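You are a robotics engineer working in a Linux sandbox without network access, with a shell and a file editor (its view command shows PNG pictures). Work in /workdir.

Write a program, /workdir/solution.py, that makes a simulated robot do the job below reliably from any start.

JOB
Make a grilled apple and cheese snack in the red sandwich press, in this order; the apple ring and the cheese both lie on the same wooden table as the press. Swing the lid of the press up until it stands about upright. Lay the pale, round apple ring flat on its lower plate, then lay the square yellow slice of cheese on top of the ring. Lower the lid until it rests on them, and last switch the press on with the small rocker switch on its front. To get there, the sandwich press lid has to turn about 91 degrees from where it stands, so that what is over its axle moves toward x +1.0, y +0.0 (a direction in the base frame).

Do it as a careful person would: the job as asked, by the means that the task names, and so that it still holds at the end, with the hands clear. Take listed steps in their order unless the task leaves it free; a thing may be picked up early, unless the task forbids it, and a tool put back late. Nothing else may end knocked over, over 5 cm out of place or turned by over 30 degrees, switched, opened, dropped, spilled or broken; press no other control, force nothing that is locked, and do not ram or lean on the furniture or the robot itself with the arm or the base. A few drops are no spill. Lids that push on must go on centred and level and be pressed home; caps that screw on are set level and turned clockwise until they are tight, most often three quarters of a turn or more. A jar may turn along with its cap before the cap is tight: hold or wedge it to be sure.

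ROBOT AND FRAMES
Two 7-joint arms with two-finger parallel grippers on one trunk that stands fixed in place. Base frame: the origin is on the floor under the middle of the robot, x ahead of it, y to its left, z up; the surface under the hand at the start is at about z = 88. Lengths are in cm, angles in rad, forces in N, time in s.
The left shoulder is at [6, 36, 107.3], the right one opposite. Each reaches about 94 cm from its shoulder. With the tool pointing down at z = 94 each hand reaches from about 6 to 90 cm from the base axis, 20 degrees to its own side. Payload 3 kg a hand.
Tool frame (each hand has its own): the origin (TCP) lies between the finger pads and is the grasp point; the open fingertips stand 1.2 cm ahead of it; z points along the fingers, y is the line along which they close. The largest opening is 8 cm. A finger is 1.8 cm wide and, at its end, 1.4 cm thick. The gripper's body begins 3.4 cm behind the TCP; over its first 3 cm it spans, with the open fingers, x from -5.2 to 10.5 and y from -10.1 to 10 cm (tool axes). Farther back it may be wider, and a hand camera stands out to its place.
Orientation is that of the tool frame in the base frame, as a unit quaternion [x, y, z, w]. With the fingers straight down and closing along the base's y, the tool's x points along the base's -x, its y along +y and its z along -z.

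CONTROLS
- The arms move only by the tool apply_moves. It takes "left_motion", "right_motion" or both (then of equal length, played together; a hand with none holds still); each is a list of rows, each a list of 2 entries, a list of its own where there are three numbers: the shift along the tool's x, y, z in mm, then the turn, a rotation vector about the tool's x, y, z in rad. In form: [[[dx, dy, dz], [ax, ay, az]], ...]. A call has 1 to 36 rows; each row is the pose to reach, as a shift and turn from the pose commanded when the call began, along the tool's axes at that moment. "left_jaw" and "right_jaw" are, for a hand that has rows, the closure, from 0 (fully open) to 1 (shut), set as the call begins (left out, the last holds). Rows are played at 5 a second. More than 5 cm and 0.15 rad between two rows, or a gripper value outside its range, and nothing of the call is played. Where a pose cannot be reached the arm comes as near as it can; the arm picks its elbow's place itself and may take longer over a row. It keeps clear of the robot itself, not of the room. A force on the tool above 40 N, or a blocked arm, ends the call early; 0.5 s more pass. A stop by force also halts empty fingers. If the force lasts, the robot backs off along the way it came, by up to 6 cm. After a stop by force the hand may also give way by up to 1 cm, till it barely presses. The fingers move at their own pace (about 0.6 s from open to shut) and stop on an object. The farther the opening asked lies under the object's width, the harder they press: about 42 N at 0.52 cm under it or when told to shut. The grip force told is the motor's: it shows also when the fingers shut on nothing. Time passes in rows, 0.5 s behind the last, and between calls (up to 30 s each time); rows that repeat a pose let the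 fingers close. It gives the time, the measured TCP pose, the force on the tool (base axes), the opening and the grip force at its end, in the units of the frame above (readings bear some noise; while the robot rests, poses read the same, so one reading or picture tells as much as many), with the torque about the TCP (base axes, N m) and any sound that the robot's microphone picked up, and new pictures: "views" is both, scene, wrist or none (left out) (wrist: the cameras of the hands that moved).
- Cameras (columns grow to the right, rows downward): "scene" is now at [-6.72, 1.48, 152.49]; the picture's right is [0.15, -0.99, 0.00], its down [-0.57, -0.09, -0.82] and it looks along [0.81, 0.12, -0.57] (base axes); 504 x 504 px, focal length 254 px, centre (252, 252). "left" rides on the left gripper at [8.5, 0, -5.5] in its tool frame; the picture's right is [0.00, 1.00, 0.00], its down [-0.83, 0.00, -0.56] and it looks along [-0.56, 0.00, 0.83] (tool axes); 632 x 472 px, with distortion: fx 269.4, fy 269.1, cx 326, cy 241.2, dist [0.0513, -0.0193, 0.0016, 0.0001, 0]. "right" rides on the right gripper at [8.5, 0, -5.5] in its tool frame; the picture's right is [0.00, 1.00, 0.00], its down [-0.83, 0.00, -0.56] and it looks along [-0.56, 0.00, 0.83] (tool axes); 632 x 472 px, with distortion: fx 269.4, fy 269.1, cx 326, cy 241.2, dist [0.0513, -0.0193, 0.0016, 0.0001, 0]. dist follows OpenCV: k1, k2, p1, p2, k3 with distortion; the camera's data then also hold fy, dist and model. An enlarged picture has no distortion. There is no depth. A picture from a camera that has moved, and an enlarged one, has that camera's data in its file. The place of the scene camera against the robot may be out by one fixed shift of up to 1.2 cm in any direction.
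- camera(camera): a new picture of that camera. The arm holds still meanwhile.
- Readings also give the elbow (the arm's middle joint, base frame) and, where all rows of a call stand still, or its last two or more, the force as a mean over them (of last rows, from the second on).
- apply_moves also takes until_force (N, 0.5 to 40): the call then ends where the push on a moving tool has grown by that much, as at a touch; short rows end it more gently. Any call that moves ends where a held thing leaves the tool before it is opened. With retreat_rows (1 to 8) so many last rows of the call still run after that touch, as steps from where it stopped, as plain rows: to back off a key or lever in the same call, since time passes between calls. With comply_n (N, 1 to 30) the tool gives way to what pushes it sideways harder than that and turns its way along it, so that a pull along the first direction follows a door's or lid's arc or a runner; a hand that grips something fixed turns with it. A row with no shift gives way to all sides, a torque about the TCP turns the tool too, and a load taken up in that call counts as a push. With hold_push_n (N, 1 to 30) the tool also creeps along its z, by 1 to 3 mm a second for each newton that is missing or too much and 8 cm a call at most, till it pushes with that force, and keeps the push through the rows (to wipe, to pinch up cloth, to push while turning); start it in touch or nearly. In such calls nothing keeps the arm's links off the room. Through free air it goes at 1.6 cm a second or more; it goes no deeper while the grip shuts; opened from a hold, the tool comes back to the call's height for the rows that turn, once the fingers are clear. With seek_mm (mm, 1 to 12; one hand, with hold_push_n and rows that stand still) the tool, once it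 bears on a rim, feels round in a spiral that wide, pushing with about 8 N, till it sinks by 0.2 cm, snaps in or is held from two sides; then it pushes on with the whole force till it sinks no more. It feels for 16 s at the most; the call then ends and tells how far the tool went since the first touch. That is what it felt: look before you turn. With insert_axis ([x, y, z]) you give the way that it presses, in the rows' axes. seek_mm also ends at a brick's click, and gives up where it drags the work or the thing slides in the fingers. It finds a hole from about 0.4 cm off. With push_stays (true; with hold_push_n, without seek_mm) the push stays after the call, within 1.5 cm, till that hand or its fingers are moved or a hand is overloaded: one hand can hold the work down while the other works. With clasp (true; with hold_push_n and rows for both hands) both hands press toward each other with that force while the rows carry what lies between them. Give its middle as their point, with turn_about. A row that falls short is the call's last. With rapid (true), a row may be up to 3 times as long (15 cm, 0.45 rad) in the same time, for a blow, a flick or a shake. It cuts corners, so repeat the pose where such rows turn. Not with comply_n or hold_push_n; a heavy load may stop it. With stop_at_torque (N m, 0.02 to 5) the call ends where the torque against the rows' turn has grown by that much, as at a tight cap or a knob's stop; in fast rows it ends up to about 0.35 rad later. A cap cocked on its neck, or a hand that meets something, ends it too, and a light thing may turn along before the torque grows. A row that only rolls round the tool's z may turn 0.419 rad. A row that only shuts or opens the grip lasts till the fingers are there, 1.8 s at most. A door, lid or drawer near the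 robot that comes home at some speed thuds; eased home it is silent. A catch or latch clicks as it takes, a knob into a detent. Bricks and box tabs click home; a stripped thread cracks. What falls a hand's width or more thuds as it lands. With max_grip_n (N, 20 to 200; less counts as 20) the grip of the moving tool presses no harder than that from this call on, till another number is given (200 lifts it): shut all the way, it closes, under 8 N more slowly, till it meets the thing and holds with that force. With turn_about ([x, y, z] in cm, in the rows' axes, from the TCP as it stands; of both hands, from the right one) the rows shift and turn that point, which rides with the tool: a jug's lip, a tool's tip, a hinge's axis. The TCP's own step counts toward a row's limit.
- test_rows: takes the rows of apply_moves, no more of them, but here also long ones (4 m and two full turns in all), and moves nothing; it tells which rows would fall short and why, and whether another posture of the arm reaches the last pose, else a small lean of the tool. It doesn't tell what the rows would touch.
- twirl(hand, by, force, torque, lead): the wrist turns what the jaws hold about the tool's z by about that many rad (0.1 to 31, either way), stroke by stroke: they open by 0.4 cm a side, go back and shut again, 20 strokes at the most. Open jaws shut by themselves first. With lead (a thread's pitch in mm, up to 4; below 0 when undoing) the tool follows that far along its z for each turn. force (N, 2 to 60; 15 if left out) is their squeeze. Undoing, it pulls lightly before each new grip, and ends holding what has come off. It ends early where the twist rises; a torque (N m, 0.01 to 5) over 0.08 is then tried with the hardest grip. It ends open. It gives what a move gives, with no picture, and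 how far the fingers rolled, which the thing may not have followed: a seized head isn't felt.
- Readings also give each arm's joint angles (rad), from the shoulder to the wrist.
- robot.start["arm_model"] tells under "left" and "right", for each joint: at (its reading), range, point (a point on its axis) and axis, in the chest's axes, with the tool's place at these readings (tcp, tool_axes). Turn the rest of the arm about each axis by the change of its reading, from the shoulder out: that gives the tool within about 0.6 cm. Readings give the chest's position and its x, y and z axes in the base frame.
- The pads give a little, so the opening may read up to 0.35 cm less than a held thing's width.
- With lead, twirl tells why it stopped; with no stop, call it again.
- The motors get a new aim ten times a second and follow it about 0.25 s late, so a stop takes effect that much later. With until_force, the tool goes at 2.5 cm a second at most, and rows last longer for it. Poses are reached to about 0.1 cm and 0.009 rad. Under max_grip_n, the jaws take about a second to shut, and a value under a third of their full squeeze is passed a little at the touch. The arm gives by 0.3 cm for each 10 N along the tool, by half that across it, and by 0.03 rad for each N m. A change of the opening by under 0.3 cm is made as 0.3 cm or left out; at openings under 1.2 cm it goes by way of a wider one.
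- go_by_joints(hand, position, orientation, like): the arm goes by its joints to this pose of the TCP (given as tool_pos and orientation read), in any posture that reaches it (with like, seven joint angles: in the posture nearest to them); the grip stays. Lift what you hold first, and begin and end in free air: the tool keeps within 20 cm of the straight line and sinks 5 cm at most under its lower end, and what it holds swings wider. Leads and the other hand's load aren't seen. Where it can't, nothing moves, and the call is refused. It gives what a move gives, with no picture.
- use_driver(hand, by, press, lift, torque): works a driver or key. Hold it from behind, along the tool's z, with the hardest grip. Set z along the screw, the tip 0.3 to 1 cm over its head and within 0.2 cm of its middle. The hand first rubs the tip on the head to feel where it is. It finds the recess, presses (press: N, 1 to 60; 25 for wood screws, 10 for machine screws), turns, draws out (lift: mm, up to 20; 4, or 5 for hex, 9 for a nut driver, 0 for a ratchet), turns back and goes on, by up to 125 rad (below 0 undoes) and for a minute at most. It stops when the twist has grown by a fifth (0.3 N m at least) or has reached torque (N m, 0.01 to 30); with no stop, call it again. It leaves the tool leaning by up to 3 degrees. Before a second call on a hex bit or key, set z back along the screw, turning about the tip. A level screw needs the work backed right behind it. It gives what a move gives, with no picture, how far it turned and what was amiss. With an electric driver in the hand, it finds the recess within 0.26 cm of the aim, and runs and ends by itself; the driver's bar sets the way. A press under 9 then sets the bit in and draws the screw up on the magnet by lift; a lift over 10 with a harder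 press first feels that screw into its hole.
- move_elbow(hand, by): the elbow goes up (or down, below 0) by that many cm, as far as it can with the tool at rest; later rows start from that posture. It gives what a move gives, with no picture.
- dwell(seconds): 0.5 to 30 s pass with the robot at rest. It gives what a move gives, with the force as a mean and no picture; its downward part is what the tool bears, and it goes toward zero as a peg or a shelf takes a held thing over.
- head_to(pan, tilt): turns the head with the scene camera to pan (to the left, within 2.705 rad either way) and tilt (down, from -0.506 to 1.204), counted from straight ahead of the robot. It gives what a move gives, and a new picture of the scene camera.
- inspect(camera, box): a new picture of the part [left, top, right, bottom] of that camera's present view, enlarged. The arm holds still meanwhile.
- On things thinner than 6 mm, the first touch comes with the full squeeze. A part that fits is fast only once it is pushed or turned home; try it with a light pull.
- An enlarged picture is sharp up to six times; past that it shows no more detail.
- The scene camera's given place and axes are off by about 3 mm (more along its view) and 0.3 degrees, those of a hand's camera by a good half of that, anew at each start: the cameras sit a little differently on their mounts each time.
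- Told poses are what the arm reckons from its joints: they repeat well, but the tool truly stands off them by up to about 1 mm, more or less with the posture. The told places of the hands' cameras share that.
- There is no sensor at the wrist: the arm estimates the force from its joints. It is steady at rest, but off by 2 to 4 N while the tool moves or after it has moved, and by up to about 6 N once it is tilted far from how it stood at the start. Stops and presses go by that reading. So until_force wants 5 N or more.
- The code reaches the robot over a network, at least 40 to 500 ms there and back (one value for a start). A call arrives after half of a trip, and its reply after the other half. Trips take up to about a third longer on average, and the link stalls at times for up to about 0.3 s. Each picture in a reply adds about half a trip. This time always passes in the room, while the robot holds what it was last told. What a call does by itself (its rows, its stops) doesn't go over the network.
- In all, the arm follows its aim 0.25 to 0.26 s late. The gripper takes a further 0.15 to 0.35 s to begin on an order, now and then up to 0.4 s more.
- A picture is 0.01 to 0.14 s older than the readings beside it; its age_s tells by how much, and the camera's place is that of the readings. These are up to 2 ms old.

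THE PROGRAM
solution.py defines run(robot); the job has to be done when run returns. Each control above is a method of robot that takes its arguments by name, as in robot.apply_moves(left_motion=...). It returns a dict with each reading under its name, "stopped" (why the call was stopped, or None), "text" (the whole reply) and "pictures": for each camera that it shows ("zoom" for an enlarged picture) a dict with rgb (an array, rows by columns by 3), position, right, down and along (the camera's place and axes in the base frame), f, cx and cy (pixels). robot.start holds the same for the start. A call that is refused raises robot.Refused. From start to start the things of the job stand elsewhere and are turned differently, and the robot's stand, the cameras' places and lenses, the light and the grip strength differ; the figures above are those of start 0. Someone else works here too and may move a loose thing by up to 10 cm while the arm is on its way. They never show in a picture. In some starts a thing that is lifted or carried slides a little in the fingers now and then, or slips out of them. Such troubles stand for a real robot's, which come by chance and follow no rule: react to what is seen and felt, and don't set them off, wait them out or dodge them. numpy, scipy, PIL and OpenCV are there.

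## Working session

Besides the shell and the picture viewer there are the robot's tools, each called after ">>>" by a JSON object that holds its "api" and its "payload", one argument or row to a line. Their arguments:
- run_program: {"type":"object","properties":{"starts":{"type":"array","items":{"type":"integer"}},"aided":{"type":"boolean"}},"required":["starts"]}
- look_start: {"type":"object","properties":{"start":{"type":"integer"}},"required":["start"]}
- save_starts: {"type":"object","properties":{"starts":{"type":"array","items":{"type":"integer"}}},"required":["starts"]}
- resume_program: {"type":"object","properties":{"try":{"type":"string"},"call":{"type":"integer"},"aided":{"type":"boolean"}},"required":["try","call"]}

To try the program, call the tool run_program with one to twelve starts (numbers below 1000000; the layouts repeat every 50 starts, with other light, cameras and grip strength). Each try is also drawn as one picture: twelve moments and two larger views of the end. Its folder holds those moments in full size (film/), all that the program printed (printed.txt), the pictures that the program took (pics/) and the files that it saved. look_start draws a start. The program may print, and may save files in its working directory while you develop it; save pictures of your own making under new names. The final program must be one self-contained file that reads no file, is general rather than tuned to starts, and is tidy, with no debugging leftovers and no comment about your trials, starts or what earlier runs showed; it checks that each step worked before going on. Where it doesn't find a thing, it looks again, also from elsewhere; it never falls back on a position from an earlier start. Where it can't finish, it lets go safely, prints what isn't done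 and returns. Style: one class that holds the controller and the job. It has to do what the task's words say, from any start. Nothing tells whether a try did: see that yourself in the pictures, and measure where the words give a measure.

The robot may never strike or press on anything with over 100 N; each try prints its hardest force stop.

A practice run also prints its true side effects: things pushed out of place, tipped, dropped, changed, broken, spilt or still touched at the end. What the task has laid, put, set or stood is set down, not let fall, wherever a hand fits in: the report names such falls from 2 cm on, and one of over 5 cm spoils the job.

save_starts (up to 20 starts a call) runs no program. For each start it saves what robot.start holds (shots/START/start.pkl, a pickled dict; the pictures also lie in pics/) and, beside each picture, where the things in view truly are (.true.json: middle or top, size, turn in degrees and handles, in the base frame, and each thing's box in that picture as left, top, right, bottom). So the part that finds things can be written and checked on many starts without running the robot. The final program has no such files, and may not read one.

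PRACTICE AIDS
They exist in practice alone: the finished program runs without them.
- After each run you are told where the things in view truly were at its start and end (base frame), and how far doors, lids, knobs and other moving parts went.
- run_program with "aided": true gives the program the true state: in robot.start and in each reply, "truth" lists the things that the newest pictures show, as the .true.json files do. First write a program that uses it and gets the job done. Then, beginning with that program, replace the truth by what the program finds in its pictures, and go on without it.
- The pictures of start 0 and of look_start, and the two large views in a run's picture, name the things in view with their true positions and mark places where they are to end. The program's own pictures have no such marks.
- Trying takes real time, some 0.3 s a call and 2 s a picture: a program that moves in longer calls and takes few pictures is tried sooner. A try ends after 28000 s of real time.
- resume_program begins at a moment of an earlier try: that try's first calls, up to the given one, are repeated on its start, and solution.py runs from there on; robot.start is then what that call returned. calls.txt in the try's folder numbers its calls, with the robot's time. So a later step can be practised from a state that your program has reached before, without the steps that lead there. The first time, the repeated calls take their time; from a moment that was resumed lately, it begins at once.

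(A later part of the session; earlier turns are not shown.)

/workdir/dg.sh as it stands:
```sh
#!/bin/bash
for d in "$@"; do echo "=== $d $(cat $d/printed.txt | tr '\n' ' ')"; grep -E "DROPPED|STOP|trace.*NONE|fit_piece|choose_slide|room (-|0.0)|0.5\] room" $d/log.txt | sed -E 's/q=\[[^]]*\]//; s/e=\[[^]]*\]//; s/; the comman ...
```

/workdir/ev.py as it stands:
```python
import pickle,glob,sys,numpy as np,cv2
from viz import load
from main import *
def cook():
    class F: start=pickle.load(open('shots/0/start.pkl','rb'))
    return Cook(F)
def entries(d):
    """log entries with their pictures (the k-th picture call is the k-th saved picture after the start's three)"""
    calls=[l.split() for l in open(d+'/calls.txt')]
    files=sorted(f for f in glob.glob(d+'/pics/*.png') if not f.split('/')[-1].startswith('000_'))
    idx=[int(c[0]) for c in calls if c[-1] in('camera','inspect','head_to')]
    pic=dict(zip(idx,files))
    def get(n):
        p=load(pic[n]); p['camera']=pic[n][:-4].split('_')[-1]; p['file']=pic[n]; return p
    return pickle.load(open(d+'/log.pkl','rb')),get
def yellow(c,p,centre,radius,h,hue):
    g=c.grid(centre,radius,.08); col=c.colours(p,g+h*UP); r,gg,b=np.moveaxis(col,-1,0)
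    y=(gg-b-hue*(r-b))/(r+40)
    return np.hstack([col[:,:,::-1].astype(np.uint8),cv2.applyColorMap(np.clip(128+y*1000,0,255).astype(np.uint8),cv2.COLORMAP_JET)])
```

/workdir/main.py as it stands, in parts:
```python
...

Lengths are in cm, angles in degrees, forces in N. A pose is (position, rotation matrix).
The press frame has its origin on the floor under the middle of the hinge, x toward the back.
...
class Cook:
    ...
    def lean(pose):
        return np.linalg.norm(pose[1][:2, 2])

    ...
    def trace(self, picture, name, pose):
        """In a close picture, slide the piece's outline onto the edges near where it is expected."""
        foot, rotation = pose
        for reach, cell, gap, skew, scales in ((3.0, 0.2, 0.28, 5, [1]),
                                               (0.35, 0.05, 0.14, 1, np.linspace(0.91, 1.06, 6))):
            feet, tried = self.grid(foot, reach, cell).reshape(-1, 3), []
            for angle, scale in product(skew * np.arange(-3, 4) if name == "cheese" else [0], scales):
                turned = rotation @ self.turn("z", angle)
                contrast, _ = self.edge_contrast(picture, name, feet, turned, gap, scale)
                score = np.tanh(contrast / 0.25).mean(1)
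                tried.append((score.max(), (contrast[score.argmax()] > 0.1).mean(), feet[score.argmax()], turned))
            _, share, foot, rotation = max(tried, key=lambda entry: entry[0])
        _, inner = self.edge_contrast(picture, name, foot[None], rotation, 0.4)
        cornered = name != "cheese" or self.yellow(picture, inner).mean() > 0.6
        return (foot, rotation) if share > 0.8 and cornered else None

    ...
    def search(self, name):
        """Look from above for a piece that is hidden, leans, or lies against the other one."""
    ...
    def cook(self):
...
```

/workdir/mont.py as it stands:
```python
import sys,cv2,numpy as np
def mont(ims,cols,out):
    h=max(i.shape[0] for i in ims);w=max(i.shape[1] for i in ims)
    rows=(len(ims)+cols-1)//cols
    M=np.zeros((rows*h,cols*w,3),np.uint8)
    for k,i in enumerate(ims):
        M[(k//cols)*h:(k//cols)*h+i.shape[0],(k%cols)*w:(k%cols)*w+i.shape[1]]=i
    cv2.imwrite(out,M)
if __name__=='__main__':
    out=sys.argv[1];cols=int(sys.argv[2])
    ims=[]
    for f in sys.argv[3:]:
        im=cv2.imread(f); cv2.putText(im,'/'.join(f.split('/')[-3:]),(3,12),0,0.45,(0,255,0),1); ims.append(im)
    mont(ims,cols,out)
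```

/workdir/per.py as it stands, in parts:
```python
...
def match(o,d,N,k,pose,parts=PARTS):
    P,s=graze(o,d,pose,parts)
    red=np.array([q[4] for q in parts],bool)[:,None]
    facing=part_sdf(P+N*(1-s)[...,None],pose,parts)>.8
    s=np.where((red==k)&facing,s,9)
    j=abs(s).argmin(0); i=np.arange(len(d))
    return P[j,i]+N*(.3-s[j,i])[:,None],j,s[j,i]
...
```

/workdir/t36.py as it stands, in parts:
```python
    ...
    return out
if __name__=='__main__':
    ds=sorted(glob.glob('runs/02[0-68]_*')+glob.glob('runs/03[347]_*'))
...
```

```bash
cd /workdir; ./dg.sh runs/038_*
```

```text
=== runs/038_start151 {'apple ring': 5, 'cheese': 7} 
DROPPED ring 12.2
trace ring right NONE at [61.05, -0.12, 93.8] err [16.15, -2.12, 5.8] tyaw 72.0 
fit_piece ring [44.89, 2.22, 88.16] normal [-0.03, -0.01, 1.0] true [44.9, 2.0, 88.3] 
#66 t=142 r n=15 [44.92, 2.19, 96.54]  w=3.2 g=0.0   STOP  the held thing left the tool
trace ring right NONE at [61.12, -0.11, 93.8] err [16.32, -2.21, 5.8] tyaw 68.0 
fit_piece ring [44.82, 2.31, 88.18] normal [-0.05, -0.01, 1.0] true [44.8, 2.1, 88.3] 
#96 t=208 r n=15 [46.15, 2.12, 97.36]  w=3.62 g=0.1   STOP  the held thing left the tool
trace ring right NONE at [61.09, -0.11, 93.8] err [16.29, -2.51, 5.8] tyaw 68.0 
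fit_piece ring [44.78, 2.61, 88.18] normal [-0.05, -0.01, 1.0] true [44.8, 2.4, 88.3] 
#126 t=275 r n=15 [50.22, 1.69, 97.32]  w=3.8 g=0.1   STOP  the held thing left the tool
trace ring right NONE at [61.08, -0.14, 93.8] err [13.18, -1.74, 3.3] tyaw 78.0 
fit_piece ring [47.89, 1.74, 90.77] normal [-0.84, -0.01, 0.54] true [47.9, 1.6, 90.8] 
DROPPED cheese 13.0
trace cheese left NONE at [61.05, 0.01, 94.4] err [14.55, 2.91, 3.75] tyaw 42.0 
fit_piece cheese [46.63, -2.64, 91.07] normal [-0.59, 0.01, 0.81] true [46.5, -2.9, 91.1] 
#206 t=461 l n=10 [47.03, -2.7, 93.93]  w=8.0 g=0.0   STOP  touch
choose_slide [-5.0, 0.0, 0.0] 0 
#210 t=474 l n=30 [47.14, -2.84, 94.02]  w=0.4 g=0.0   STOP  touch
fit_piece cheese [46.53, -2.67, 90.98] normal [-0.57, -0.0, 0.82] true [46.4, -2.9, 91.1] 
DROPPED cheese 5.8
trace cheese left NONE at [61.05, 0.01, 94.4] err [3.35, 3.61, 0.15] tyaw -7.0 
fit_piece cheese [57.48, -3.38, 94.66] normal [-0.12, -0.04, 0.99] true [57.7, -3.6, 94.7] 
#280 t=635 l n=10 [56.77, -3.44, 95.63]  w=7.97 g=0.4   STOP  touch
DROPPED cheese 4.5
fit_piece cheese [57.77, 2.66, 94.72] normal [-0.11, 0.1, 0.99] true [57.9, 2.4, 94.8] 
choose_grasp [-70.21, 0.0, 0.5] room 0.21 n=111 
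choose_grasp [-69.22, 0.0, 0.5] room 0.21 n=117 
DROPPED cheese 1.9
trace cheese left NONE at [61.05, 0.01, 94.4] err [1.85, -0.19, -0.05] tyaw 110.0 
=== runs/038_start21 {'apple ring': 2, 'cheese': 5} 
DROPPED ring 12.9
trace ring right NONE at [71.36, -0.04, 93.8] err [16.36, 4.36, 5.8] tyaw -53.0 
fit_piece ring [55.04, -4.16, 87.97] normal [-0.03, 0.02, 1.0] true [55.0, -4.4, 88.3] 
DROPPED cheese 12.9
trace cheese right NONE at [71.31, -0.5, 94.4] err [13.01, 1.4, -1.65] tyaw 10.0 
DROPPED cheese 7.2
trace cheese right NONE at [71.31, -0.5, 94.4] err [5.61, 5.1, 0.55] tyaw -155.0 
fit_piece cheese [65.87, -5.93, 94.46] normal [-0.03, 0.04, 1.0] true [65.7, -5.6, 94.3] 
choose_grasp [24.75, 0.0, 0.5] room -0.05 n=203 
choose_grasp [24.75, 0.0, 0.5] room -0.05 n=203 
#131 t=280 r n=9 [67.99, 1.27, 97.72]  w=4.86 g=0.0   STOP  the held thing left the tool
DROPPED cheese 3.7
trace cheese right NONE at [71.31, -0.5, 94.4] err [3.71, -0.6, 0.05] tyaw 174.0 
fit_piece cheese [67.43, 0.39, 94.64] normal [-0.25, 0.1, 0.96] true [67.6, 0.1, 94.8] 
DROPPED cheese 1.4
=== runs/038_start29 {'apple ring': 3, 'cheese': 5} 
DROPPED ring 12.6
trace ring right NONE at [71.33, -0.23, 93.8] err [17.53, -0.93, 5.8] tyaw -83.0 
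fit_piece ring [53.74, 0.76, 88.39] normal [-0.03, 0.01, 1.0] true [53.8, 0.7, 88.3] 
trace ring right NONE at [53.8, 0.76, 88.09] err [5.59, -5.94, 0.09] tyaw -80.0 
trace ring right NONE at [53.8, 0.76, 88.0] err [5.6, -5.94, 0.0] tyaw -80.0 
fit_piece ring NONE true [48.2, 6.7, 88.3] 
fit_piece ring [48.12, 6.77, 88.41] normal [-0.02, -0.01, 1.0] true [48.2, 6.7, 88.3] 
#124 t=305 r n=17 [42.33, -13.73, 96.18]  w=5.59 g=0.1   STOP  the held thing left the tool
DROPPED cheese 13.4
trace cheese right NONE at [71.3, -0.27, 94.4] err [29.0, 14.93, 6.45] tyaw -86.0 
DROPPED cheese 7.1
trace cheese right NONE at [71.3, -0.27, 94.4] err [4.5, 5.43, 0.55] tyaw -44.0 
fit_piece cheese [66.81, -5.68, 94.43] normal [-0.01, 0.0, 1.0] true [66.8, -5.7, 94.3] 
DROPPED cheese 3.3
fit_piece cheese [69.45, 2.62, 94.97] normal [-0.09, 0.15, 0.98] true [69.4, 2.4, 94.8] 
#199 t=494 r n=16 [70.89, -0.12, 97.78]  w=5.2 g=0.1   STOP  the held thing left the tool
DROPPED cheese 0.3
trace cheese right NONE at [71.3, -0.27, 94.4] err [0.3, -0.47, -0.05] tyaw 13.0 
=== runs/038_start3 {'apple ring': 3, 'cheese': 5} 
trace ring right NONE at [48.5, -6.41, 88.0] err [4.3, -6.81, 0.0] tyaw 103.0 
trace ring right NONE at [48.5, -6.41, 88.0] err [4.3, -6.81, 0.0] tyaw 103.0 
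DROPPED ring 13.5
trace ring right NONE at [66.14, -4.98, 93.8] err [13.94, -4.08, 3.5] tyaw 109.0 
fit_piece ring [52.0, -1.01, 91.07] normal [-0.76, -0.06, 0.65] true [52.2, -0.9, 90.6] 
DROPPED cheese 11.6
trace cheese right NONE at [65.7, -5.45, 94.4] err [17.5, -1.55, 6.45] tyaw -110.0 
DROPPED cheese 4.9
trace cheese right NONE at [65.7, -5.45, 94.4] err [4.6, 2.25, 0.25] tyaw -53.0 
fit_piece cheese [60.85, -7.7, 94.88] normal [-0.14, -0.04, 0.99] true [61.1, -7.7, 94.6] 
DROPPED cheese 4.2
trace cheese right NONE at [65.7, -5.45, 94.4] err [2.3, -3.65, 0.05] tyaw -89.0 
fit_piece cheese [63.05, -1.78, 95.13] normal [-0.09, 0.12, 0.99] true [63.4, -1.8, 94.8] 
choose_grasp [-0.31, 0.0, 0.5] room 0.61 n=113 
choose_grasp [-0.31, 0.0, 0.5] room 0.61 n=122 
DROPPED cheese 0.9
trace cheese right NONE at [65.7, -5.45, 94.4] err [0.4, 0.75, -0.05] tyaw -102.0 
=== runs/038_start37 {'apple ring': 2, 'cheese': 6} 
DROPPED ring 12.5
trace ring left NONE at [71.07, 4.93, 93.8] err [16.67, -3.77, 5.8] tyaw 130.0 
fit_piece ring [54.53, 8.64, 88.12] normal [-0.01, 0.02, 1.0] true [54.4, 8.7, 88.3] 
DROPPED cheese 12.7
trace cheese left NONE at [70.96, 5.01, 94.4] err [12.26, -3.79, -1.55] tyaw 77.0 
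DROPPED cheese 5.7
trace cheese left NONE at [70.96, 5.01, 94.4] err [5.56, -1.79, 0.25] tyaw 91.0 
fit_piece cheese [65.41, 6.84, 94.5] normal [-0.16, 0.05, 0.99] true [65.4, 6.8, 94.6] 
DROPPED cheese 4.1
fit_piece cheese [68.39, 1.91, 94.44] normal [-0.11, -0.1, 0.99] true [68.2, 1.9, 94.7] 
choose_grasp [66.66, 0.0, 0.5] room -0.08 n=124 
trace cheese left NONE at [68.39, 1.95, 94.0] err [0.14, 0.01, -0.26] tyaw 67.0 
trace cheese left NONE at [68.39, 1.95, 88.0] err [0.19, 0.05, -6.25] tyaw 67.0 
fit_piece cheese [68.33, 1.9, 94.48] normal [-0.1, -0.1, 0.99] true [68.2, 1.9, 94.7] 
choose_grasp [66.7, 0.0, 0.5] room -0.04 n=125 
trace cheese left NONE at [68.38, 1.94, 94.03] err [0.13, -0.0, -0.22] tyaw 67.0 
trace cheese left NONE at [68.38, 1.94, 88.0] err [0.18, 0.04, -6.25] tyaw 67.0 
fit_piece cheese [68.34, 1.93, 94.43] normal [-0.12, -0.1, 0.99] true [68.2, 1.9, 94.7] 
choose_grasp [65.69, 0.0, 0.5] room -0.09 n=113 
choose_grasp [65.69, 0.0, 0.5] room -0.09 n=135 
DROPPED cheese 0.9
=== runs/038_start44 {'apple ring': 3, 'cheese': 5} 
DROPPED ring 13.0
trace ring left NONE at [61.05, 5.1, 93.8] err [16.95, -4.9, 5.8] tyaw -99.0 
fit_piece ring [44.14, 9.97, 88.09] normal [-0.02, -0.03, 1.0] true [44.1, 10.0, 88.3] 
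#66 t=131 l n=16 [61.08, 5.2, 97.47]  w=5.04 g=0.1   STOP  the held thing left the tool
trace ring left NONE at [60.99, 5.15, 93.8] err [3.79, -1.15, 0.0] tyaw -141.0 
fit_piece ring [57.1, 6.3, 94.05] normal [0.03, -0.01, 1.0] true [57.2, 6.3, 94.1] 
DROPPED cheese 13.1
trace cheese left NONE at [60.99, 5.14, 94.4] err [15.09, -0.46, 6.45] tyaw 179.0 
DROPPED cheese 5.1
trace cheese left NONE at [60.99, 5.14, 94.4] err [3.89, 1.34, 0.15] tyaw -162.0 
fit_piece cheese [57.05, 3.79, 94.57] normal [-0.13, -0.06, 0.99] true [57.1, 3.8, 94.7] 
DROPPED cheese 4.3
fit_piece cheese [57.61, 2.39, 94.51] normal [-0.17, -0.06, 0.98] true [57.6, 2.4, 94.7] 
DROPPED cheese 1.3
```

```bash
cd /workdir; grep -E "^#(6[3-7]|9[3-7]|12[3-7]) |trace apple" runs/038_start151/log.txt | sed -E 's/q=\[[^]]*\]//; s/e=\[[^]]*\]//; s/; the commanded pose.*//' | cut -c1-170 | head -32; echo; grep -h "left the tool" runs/03[3-8]_*/log.txt | wc -l; grep -c "left the tool" runs/03[3-8]_*/log.txt | sed 's/runs\///; s/\/log.txt//' | tr '\n' ' '
```

```text
   > trace apple ring right [25.18, -7.41, 88.0] moved [0.0, 0.6] yaw 90 err [-0.02, 0.19, 0.0] tyaw 100.0 (0.0s)
   > trace apple ring right [25.18, -7.41, 88.0] moved [0.0, 0.0] yaw 90 err [-0.02, 0.19, 0.0] tyaw 100.0 (0.0s)
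   > trace apple ring right NONE at [61.05, -0.12, 93.8] err [16.15, -2.12, 5.8] tyaw 72.0 (0.0s)
   > trace apple ring right [44.9, 2.22, 87.86] moved [0.0, 0.0] yaw 140 err [-0.01, 0.22, -0.14] tyaw 72.0 (0.0s)
   > trace apple ring right [44.95, 2.17, 87.86] moved [0.05, -0.05] yaw 140 err [0.04, 0.17, -0.14] tyaw 72.0 (0.0s)
#64 t=137 r n=10 [44.98, 2.22, 89.39] F[0.1, -1.2, 1.0] w=7.97 g=0.1    
#65 t=140 r n=7 [44.98, 2.22, 89.39] F[0.0, -1.4, 1.3] w=5.67 g=18.4    
#66 t=142 r n=15 [44.92, 2.19, 96.54] F[1.2, -0.2, -0.2] w=3.2 g=0.0   STOP stopped in row 4 (right hand): the held thing left the tool
#67 t=144 r n=7 [44.92, 2.2, 96.54] F[0.8, -0.5, -0.2] w=0.03 g=0.1    
   > trace apple ring right NONE at [61.12, -0.11, 93.8] err [16.32, -2.21, 5.8] tyaw 68.0 (0.0s)
   > trace apple ring right [44.78, 2.31, 87.88] moved [-0.05, 0.0] yaw -132 err [-0.03, 0.21, -0.12] tyaw 68.0 (0.0s)
   > trace apple ring right [44.83, 2.31, 87.88] moved [0.05, 0.0] yaw -132 err [0.02, 0.21, -0.12] tyaw 68.0 (0.0s)
#94 t=202 r n=10 [44.79, 2.36, 89.36] F[0.8, -1.3, 0.9] w=8.0 g=0.1    
#95 t=206 r n=7 [44.8, 2.36, 89.37] F[1.6, -1.1, 1.1] w=5.6 g=17.7    
#96 t=208 r n=15 [46.15, 2.12, 97.36] F[0.8, -1.9, 0.2] w=3.62 g=0.1   STOP stopped in row 5 (right hand): the held thing left the tool
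#97 t=210 r n=7 [46.16, 2.11, 97.37] F[0.9, -1.7, 0.0] w=0.0 g=2.3    
   > trace apple ring right NONE at [61.09, -0.11, 93.8] err [16.29, -2.51, 5.8] tyaw 68.0 (0.0s)
   > trace apple ring right [44.8, 2.56, 87.88] moved [0.0, -0.05] yaw 114 err [-0.02, 0.16, -0.12] tyaw 68.0 (0.0s)
   > trace apple ring right [44.85, 2.56, 87.88] moved [0.05, 0.0] yaw 114 err [0.03, 0.16, -0.12] tyaw 68.0 (0.0s)
#124 t=269 r n=10 [44.81, 2.59, 89.39] F[0.9, -1.4, 1.4] w=8.0 g=0.1    
#125 t=272 r n=7 [44.83, 2.61, 89.4] F[1.4, -0.9, 3.1] w=5.6 g=17.7    
#126 t=275 r n=15 [50.22, 1.69, 97.32] F[0.6, -0.5, 0.4] w=3.8 g=0.1   STOP stopped in row 8 (right hand): the held thing left the tool
#127 t=277 r n=7 [50.24, 1.7, 97.31] F[0.9, -1.2, 0.7] w=0.0 g=0.0    
   > trace apple ring right NONE at [61.08, -0.14, 93.8] err [13.18, -1.74, 3.3] tyaw 78.0 (0.0s)
   > trace apple ring right [48.19, 1.74, 90.61] moved [0.05, 0.0] yaw -132 err [0.04, 0.14, -0.03] tyaw 78.0 (0.0s)
   > trace apple ring right [48.19, 1.74, 90.61] moved [0.0, 0.0] yaw -132 err [0.04, 0.14, -0.03] tyaw 78.0 (0.0s)
   > trace apple ring right [61.05, 0.01, 93.8] moved [0.0, 0.15] yaw 45 err [-0.05, 0.11, 0.0] tyaw 113.0 (0.0s)

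26
033_start151:3 033_start165:0 033_start206:0 033_start266:0 033_start267:0 033_start270:1 033_start37:0 033_start44:0 034_start12:1 034_start151:1 034_start18:0 034_start21:0 034_start25:0 034_start29:1 034_start3:1 034_start37:0 034_start44:1 034_start7:0 035_start3:0 036_start3:0 037_start12:4 037_start21:3 037_start29:0 037_start3:0 037_start37:1 037_start44:2 038_start151:3 038_start21:1 038_start29:2 038_start3:0 038_start37:0 038_start44:1 
```

```bash
cd /workdir; cat > t37.py <<'EOF'
import glob,re,numpy as np,collections
rows=[]
for f in sorted(glob.glob('runs/0[1-3]*/log.txt')):
    L=[l for l in open(f)]; name=None; prev=None
    for i,l in enumerate(L):
        m=re.match(r'   > trace (apple ring|cheese)',l)
        if m: name=m.group(1); tl=l
        m=re.match(r'#(\d+) t=\d+ (\w) n=(\d+) \[([^\]]*)\] F\S+ \S+ \S+ w=(\S+) g=(\S+)',l)
        if not m: continue
        z=float(m.group(4).split(',')[2]); w=float(m.group(5)); g=float(m.group(6))
        if prev and prev[0]>7.7 and 4.8<w<7 and g>8 and z<89.7:
            nxt=[x for x in L[i+1:i+6] if x.startswith('#')][:3]
            k=next((x for x in nxt if 'left the tool' in x),None)
            rows.append((name,w,z,k is not None,f[5:-8],re.search(r'row (\d+)',k).group(1) if k else '',re.search(r'w=(\S+)',k).group(1) if k else ''))
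        prev=(w,z)
for name in('apple ring','cheese'):
    R=[r for r in rows if r[0]==name]; print(name,len(R),sum(r[3] for r in R))
    for lo,hi in((4.8,5.55),(5.55,5.7),(5.7,5.85),(5.85,6.0),(6.0,6.3),(6.3,7)):
        S=[r for r in R if lo<=r[1]<hi]
        if S: print('  w',lo,hi,len(S),'slips',sum(r[3] for r in S),'z %.2f'%np.mean([r[2] for r in S]))
for r in rows:
    if r[3] and r[0]=='apple ring': print(r)
EOF
python3 t37.py
```

```text
apple ring 170 13
  w 5.55 5.7 54 slips 6 z 89.36
  w 5.7 5.85 30 slips 2 z 89.35
  w 5.85 6.0 60 slips 5 z 89.36
  w 6.0 6.3 26 slips 0 z 89.35
cheese 161 17
  w 6.3 7 161 slips 17 z 89.35
('apple ring', 5.63, 89.36, True, '013_start66', '7', '3.74')
('apple ring', 5.59, 89.4, True, '013_start73', '7', '4.33')
('apple ring', 5.93, 89.38, True, '021_start208', '22', '5.5')
('apple ring', 5.87, 89.28, True, '026_start267', '16', '5.18')
('apple ring', 5.62, 89.3, True, '033_start270', '21', '4.03')
('apple ring', 5.95, 89.31, True, '034_start151', '14', '5.45')
('apple ring', 5.8, 89.37, True, '034_start3', '6', '3.26')
('apple ring', 5.78, 89.34, True, '037_start12', '15', '5.35')
('apple ring', 5.97, 89.37, True, '037_start21', '16', '4.79')
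('apple ring', 5.67, 89.39, True, '038_start151', '4', '3.2')
('apple ring', 5.6, 89.37, True, '038_start151', '5', '3.62')
('apple ring', 5.6, 89.4, True, '038_start151', '8', '3.8')
('apple ring', 5.95, 89.38, True, '038_start44', '15', '5.04')
```

```bash
cd /workdir; cat > t38.py <<'EOF'
from ev import *
import main,inspect,textwrap
from multiprocessing import Pool
src=textwrap.dedent(inspect.getsource(Cook.trace)).replace('return (foot, rotation) if share > 0.8 and cornered else None','return foot,share,cornered')
ns=dict(vars(main)); exec(src,ns); Cook.trace2=ns['trace']
def job(d):
    c=cook(); out=[]
    try: log,get=entries(d)
    except Exception: return out
    for e in log:
        if e[0]=='spot': c.wood=e[6]
        if e[0]=='piece': c.wood=e[5]
        if e[0]=='trace' and e[4] and c.wood and isinstance(next(iter(c.wood.values())),tuple):
            try: p=get(e[1]); f,s,k=c.trace2(p,e[2],e[3])
            except Exception as x: continue
            h=p['position'][2]-e[3][0][2]; t=np.array(e[4]['centre'])
            out.append((d[5:],e[1],e[2][:5],round(h,1),round(s,2),bool(k),round(float(np.linalg.norm((f-t)[:2])),1),round(float(np.linalg.norm(f-e[3][0])),1),round(c.lean(e[3]),2),float(t[2])))
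    return out
if __name__=='__main__':
    R=sum(Pool(4).map(job,sorted(glob.glob('runs/03[3-8]_*')+glob.glob('runs/02[1268]_*'))),[]); pickle.dump(R,open('tr.pkl','wb'))
    S=[r for r in R if r[3]<12]; print(len(R),len(S))
    for r in S:
        if r[4]<0.86 or not r[5]: print(r)
    print('far looks that are wrong, highest shares:',sorted([(r[4],r[5],r[0],r[1],r[6]) for r in R if r[3]>=12 and r[6]>1.5])[-12:])
    print('far looks that are right, lowest shares:',sorted([(r[4],r[5],r[0],r[1]) for r in R if r[3]>=12 and r[6]<0.8])[:14])
EOF
time python3 t38.py | sed 's/np.float64//g'
```

```text
660 275
('021_start208', 46, 'chees', (10.0), (0.53), False, 10.6, 3.3, (0.0), 88.4)
('022_start211', 57, 'apple', (10.0), (0.35), True, 6.7, 2.4, (0.0), 88.3)
('026_start270', 32, 'apple', (9.8), (0.27), True, 6.9, 3.7, (0.0), 88.3)
('028_start44', 32, 'apple', (9.9), (0.13), True, 8.7, 3.9, (0.0), 88.3)
('033_start151', 34, 'apple', (10.0), (0.35), True, 6.7, 2.9, (0.0), 88.3)
('033_start165', 34, 'apple', (10.0), (0.2), True, 11.1, 4.2, (0.0), 88.3)
('033_start267', 55, 'chees', (9.9), (0.27), False, 11.4, 2.6, (0.0), 88.4)
('034_start12', 45, 'apple', (11.0), (0.43), True, 15.1, 3.5, (0.0), 89.0)
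('034_start151', 43, 'apple', (10.3), (0.48), True, 17.6, 3.6, (0.0), 88.3)
('034_start151', 74, 'chees', (9.9), (0.3), False, 9.4, 4.5, (0.0), 88.4)
('034_start151', 98, 'chees', (9.6), (0.63), False, 15.8, 1.5, (0.0), 88.4)
('034_start18', 43, 'apple', (10.9), (0.18), True, 19.6, 3.4, (0.0), 88.3)
('034_start25', 121, 'chees', (9.7), (0.68), False, 16.4, 0.3, (0.0), 88.4)
('034_start29', 34, 'apple', (10.0), (0.38), True, 6.2, 1.7, (0.0), 88.3)
('034_start29', 54, 'apple', (10.2), (0.42), True, 14.1, 4.6, (0.0), 88.3)
('034_start3', 43, 'apple', (10.3), (0.27), True, 16.1, 3.0, (0.0), 88.3)
('034_start3', 62, 'apple', (9.7), (0.58), True, 0.7, 0.3, (0.22), 88.3)
('034_start3', 81, 'apple', (9.7), (0.57), True, 0.7, 0.3, (0.24), 88.3)
('034_start3', 100, 'apple', (9.7), (0.58), True, 0.8, 0.3, (0.24), 88.3)
('034_start3', 166, 'chees', (10.2), (0.77), False, 15.6, 1.2, (0.0), 88.4)
('034_start44', 91, 'chees', (9.5), (0.67), False, 34.8, 0.5, (0.0), 88.4)
('034_start7', 43, 'apple', (11.2), (0.43), True, 17.6, 2.6, (0.0), 88.8)
('037_start12', 46, 'apple', (10.2), (0.48), True, 15.8, 3.1, (0.0), 88.3)
('037_start12', 70, 'apple', (10.1), (0.4), True, 14.9, 4.1, (0.0), 88.3)
('037_start12', 113, 'apple', (9.9), (0.77), True, 0.1, 0.2, (0.13), 88.3)
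('037_start12', 205, 'chees', (11.1), (0.67), False, 17.0, 1.3, (0.0), 88.4)
('037_start12', 226, 'chees', (9.6), (0.68), False, 14.1, 1.3, (0.0), 88.4)
('037_start21', 44, 'apple', (10.2), (0.52), True, 17.7, 1.8, (0.0), 88.3)
('037_start21', 68, 'apple', (10.3), (0.45), True, 14.7, 3.4, (0.0), 88.3)
('037_start21', 166, 'chees', (9.6), (0.68), False, 13.7, 1.3, (0.0), 88.4)
('037_start29', 44, 'apple', (10.2), (0.28), True, 15.5, 2.0, (0.0), 88.3)
('037_start29', 66, 'apple', (10.2), (0.22), True, 16.0, 1.3, (0.0), 88.3)
('037_start29', 119, 'chees', (9.6), (0.6), False, 13.0, 1.4, (0.0), 88.4)
('037_start29', 142, 'chees', (9.4), (0.53), True, 2.5, 0.7, (0.55), 88.4)
('037_start29', 142, 'chees', (10.4), (0.77), False, 0.4, 2.2, (0.0), 88.4)
('037_start29', 165, 'chees', (9.3), (0.55), True, 2.4, 0.6, (0.55), 88.4)
('037_start29', 165, 'chees', (10.3), (0.67), False, 0.4, 2.2, (0.0), 88.4)
('037_start29', 188, 'chees', (9.3), (0.57), False, 1.0, 0.8, (0.54), 88.4)
('037_start29', 188, 'chees', (10.3), (0.68), False, 0.4, 2.1, (0.0), 88.4)
('037_start29', 211, 'chees', (9.4), (0.62), False, 0.9, 1.0, (0.54), 88.4)
('037_start29', 211, 'chees', (10.4), (0.68), False, 0.3, 2.1, (0.0), 88.4)
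('037_start29', 234, 'chees', (9.4), (0.52), True, 2.5, 0.8, (0.54), 88.4)
('037_start29', 234, 'chees', (10.4), (0.78), False, 0.3, 2.0, (0.0), 88.4)
('037_start29', 257, 'chees', (9.3), (0.53), True, 2.6, 0.9, (0.55), 88.4)
('037_start29', 257, 'chees', (10.3), (0.7), False, 0.4, 2.1, (0.0), 88.4)
('037_start29', 280, 'chees', (9.4), (0.53), True, 2.3, 0.6, (0.55), 88.4)
('037_start29', 280, 'chees', (10.4), (0.72), False, 0.3, 2.1, (0.0), 88.4)
('037_start29', 303, 'chees', (9.3), (0.53), True, 2.4, 0.6, (0.54), 88.4)
('037_start29', 303, 'chees', (10.3), (0.68), False, 0.3, 2.2, (0.0), 88.4)
('037_start29', 326, 'chees', (9.4), (0.67), False, 0.8, 1.1, (0.54), 88.4)
('037_start29', 326, 'chees', (10.4), (0.67), False, 0.4, 2.2, (0.0), 88.4)
('037_start3', 34, 'apple', (9.9), (0.33), True, 6.1, 3.1, (0.0), 88.3)
('037_start3', 34, 'apple', (9.9), (0.33), True, 6.1, 3.1, (0.0), 88.3)
('037_start3', 55, 'apple', (10.2), (0.47), True, 14.9, 4.2, (0.0), 88.3)
('037_start3', 85, 'apple', (10.2), (0.45), True, 15.8, 0.8, (0.0), 88.3)
('037_start3', 126, 'chees', (9.6), (0.75), False, 14.4, 1.3, (0.0), 88.4)
('037_start3', 148, 'chees', (9.6), (0.7), False, 11.6, 1.1, (0.0), 88.4)
('037_start3', 167, 'chees', (9.5), (0.6), True, 1.1, 0.1, (0.36), 88.4)
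('037_start37', 44, 'apple', (10.2), (0.47), True, 15.7, 2.9, (0.0), 88.3)
('037_start37', 66, 'apple', (10.2), (0.45), True, 16.4, 0.2, (0.0), 88.3)
('037_start37', 133, 'chees', (9.5), (0.6), False, 12.4, 0.4, (0.0), 88.4)
('037_start37', 152, 'chees', (9.4), (0.57), True, 1.5, 0.6, (0.43), 88.4)
('037_start37', 152, 'chees', (10.0), (0.87), False, 0.6, 1.6, (0.0), 88.4)
('037_start37', 171, 'chees', (9.4), (0.55), True, 1.5, 0.5, (0.45), 88.4)
('037_start37', 171, 'chees', (10.2), (0.87), False, 0.6, 1.7, (0.0), 88.4)
('037_start37', 190, 'chees', (9.4), (0.55), True, 1.6, 0.6, (0.44), 88.4)
('037_start37', 190, 'chees', (10.0), (0.8), False, 0.6, 1.6, (0.0), 88.4)
('037_start37', 209, 'chees', (9.4), (0.57), True, 1.6, 0.6, (0.44), 88.4)
('037_start37', 209, 'chees', (10.0), (0.75), False, 0.5, 1.6, (0.0), 88.4)
('037_start37', 228, 'chees', (9.3), (0.55), True, 1.7, 0.6, (0.46), 88.4)
('037_start37', 228, 'chees', (10.0), (0.8), False, 0.6, 1.7, (0.0), 88.4)
('037_start37', 247, 'chees', (9.4), (0.55), True, 1.6, 0.6, (0.45), 88.4)
('037_start37', 247, 'chees', (10.1), (0.82), False, 0.6, 1.6, (0.0), 88.4)
('037_start37', 266, 'chees', (9.3), (0.57), True, 1.6, 0.6, (0.44), 88.4)
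('037_start37', 266, 'chees', (10.0), (0.77), False, 0.6, 1.6, (0.0), 88.4)
('037_start37', 285, 'chees', (9.3), (0.55), True, 1.6, 0.6, (0.44), 88.4)
('037_start37', 285, 'chees', (10.0), (0.72), False, 0.6, 1.7, (0.0), 88.4)
('037_start44', 46, 'apple', (10.1), (0.47), True, 16.1, 2.5, (0.0), 88.3)
('037_start44', 70, 'apple', (10.1), (0.38), True, 15.2, 0.9, (0.0), 88.3)
('037_start44', 120, 'chees', (9.5), (0.62), False, 15.4, 1.1, (0.0), 88.4)
('037_start44', 142, 'chees', (9.5), (0.67), False, 14.0, 0.5, (0.0), 88.4)
('038_start29', 63, 'apple', (9.9), (0.35), True, 6.3, 2.1, (0.03), 88.3)
('038_start29', 63, 'apple', (10.0), (0.35), True, 6.4, 2.1, (0.0), 88.3)
('038_start3', 34, 'apple', (9.8), (0.28), True, 6.3, 1.9, (0.0), 88.3)
('038_start3', 34, 'apple', (9.8), (0.28), True, 6.3, 1.9, (0.0), 88.3)
('038_start37', 145, 'chees', (10.1), (0.8), True, 0.2, 0.2, (0.15), 94.7)
('038_start37', 164, 'chees', (10.0), (0.8), True, 0.3, 0.2, (0.14), 94.7)
('038_start37', 183, 'chees', (10.1), (0.82), True, 0.2, 0.1, (0.16), 94.7)
far looks that are wrong, highest shares: [((0.8), False, '037_start12', 245, 15.4), ((0.88), True, '037_start29', 231, 1.8), ((0.88), True, '037_start29', 277, 1.8), ((0.9), True, '037_start29', 162, 1.8), ((0.9), True, '037_start29', 185, 1.8), ((0.9), True, '037_start29', 208, 1.8), ((0.9), True, '037_start29', 254, 1.8), ((0.9), True, '037_start29', 300, 1.8), ((0.9), True, '037_start29', 323, 1.8), ((0.93), True, '037_start29', 139, 1.8), ((1.0), True, '038_start21', 96, 5.7), ((1.0), True, '038_start37', 92, 5.4)]
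far looks that are right, lowest shares: [((0.55), True, '038_start3', 162), ((0.63), True, '038_start29', 202), ((0.75), True, '037_start21', 205), ((0.8), True, '038_start151', 314), ((0.83), True, '034_start3', 78), ((0.83), True, '034_start3', 97), ((0.87), True, '038_start151', 285), ((0.92), True, '034_start3', 59), ((0.93), True, '038_start44', 156), ((0.97), True, '021_start209', 107), ((0.97), True, '037_start21', 174), ((0.97), True, '038_start151', 322), ((0.97), True, '038_start37', 126), ((0.97), True, '038_start44', 147)]
real	1m16.363s
user	1m53.364s
sys	0m37.666s
```

```bash
cd /workdir; sed -n '/DROPPED cheese 12.9/,/DROPPED cheese 7.2/p' runs/038_start21/log.txt | grep -v fit_press | sed -E 's/q=\[[^]]*\]//; s/e=\[[^]]*\]//' | cut -c1-150; python3 - <<'EOF'
from ev import *
from mont import mont
log,get=entries('runs/038_start21')
ims=[]
for e in log:
    if e[0]=='trace' and 85<e[1]<102:
        p=get(e[1]); print(e[1],p['file'],e[4]); ims.append(cv2.resize(p['rgb'][:,:,::-1],(474,354)))
mont(ims,3,'v/m38.png')
EOF
```

```text
DROPPED cheese 12.9
#87 t=188 r n=7 [58.46, -1.87, 106.83] F[1.7, -1.9, -1.3] w=8.02 g=0.1    
   > trace cheese right NONE at [71.31, -0.5, 94.4] err [13.01, 1.4, -1.65] tyaw 10.0 (0.2s)
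#89 t=193 r n=16 [33.83, -35.88, 129.84] F[0.4, -0.3, -0.6] w=8.02 g=0.0    
#90 t=194 reset r [0.8, -1.2, -0.5, 2.3, -0.2, 1.6, -0.6]  
   > spot apple ring left r42 NONE true [71.0, -0.4, 94.1] (0.1s)
   > spot apple ring right r42 NONE true [71.0, -0.4, 94.1] (0.1s)
   > spot apple ring scene r42 NONE true [71.0, -0.4, 94.1] (0.1s)
   > spot cheese left r42 [52.77, -2.85, 88.0] err [-5.53, -0.95, -8.05] dyaw -6 (0.1s)
   > spot cheese right r42 [52.98, -2.42, 88.0] err [-5.32, -0.52, -8.05] dyaw -4 (0.1s)
   > spot cheese scene r42 [53.74, -3.09, 88.0] err [-4.56, -1.19, -8.05] dyaw -4 (0.1s)
   > choose_grasp [3.58, 0.0, 0.0] room 1.50 n=1237 (0.1s)
#94 t=200 r n=14 [52.74, -2.72, 110.15] F[0.9, -0.4, -0.5] w=8.02 g=0.0    
#95 t=205 r n=12 [52.7, -2.87, 100.36] F[0.3, 0.3, -0.5] w=8.02 g=0.0    
   > trace cheese right [52.72, -3.0, 88.0] moved [-0.05, -0.15] yaw 5 err [-5.58, -1.1, -8.05] tyaw 10.0 (0.3s)
   > choose_grasp [4.58, 0.0, 0.0] room 1.50 n=1233 (0.1s)
#97 t=206 r n=1 [52.68, -2.96, 100.36] F[0.7, 0.0, -1.8] w=8.02 g=0.0    
#98 t=211 r n=11 [52.77, -3.02, 92.32] F[1.3, 0.7, 0.1] w=8.02 g=0.1    
   > trace cheese right [52.82, -2.95, 88.0] moved [0.1, 0.05] yaw 5 err [-5.48, -1.05, -8.05] tyaw 10.0 (0.2s)
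#100 t=214 r n=10 [52.86, -2.98, 89.34] F[0.5, 0.3, 2.6] w=8.02 g=0.1    
#101 t=217 r n=7 [52.86, -2.98, 89.34] F[0.8, 0.3, 2.4] w=6.46 g=16.4    
#102 t=221 r n=14 [66.11, -5.5, 97.9] F[0.6, 0.8, -2.2] w=6.46 g=16.8    
#103 t=223 r n=7 [66.11, -5.52, 97.89] F[0.2, -0.1, -1.5] w=7.98 g=0.1    
DROPPED cheese 7.2
88 runs/038_start21/pics/110_right.png {'name': 'raclette cheese', 'centre': [58.3, -1.9, 96.5], 'size': [6.6, 6.6, 0.9], 'yaw': 10.0, 'tilt': 1, 'foot_top_z': [96.0, 97.0]}
96 runs/038_start21/pics/118_right.png {'name': 'raclette cheese', 'centre': [58.3, -1.9, 96.5], 'size': [6.6, 6.6, 0.9], 'yaw': 10.0, 'tilt': 1, 'foot_top_z': [96.0, 97.0]}
99 runs/038_start21/pics/122_right.png {'name': 'raclette cheese', 'centre': [58.3, -1.9, 96.5], 'size': [6.6, 6.6, 0.9], 'yaw': 10.0, 'tilt': 1, 'foot_top_z': [96.0, 97.0]}
```

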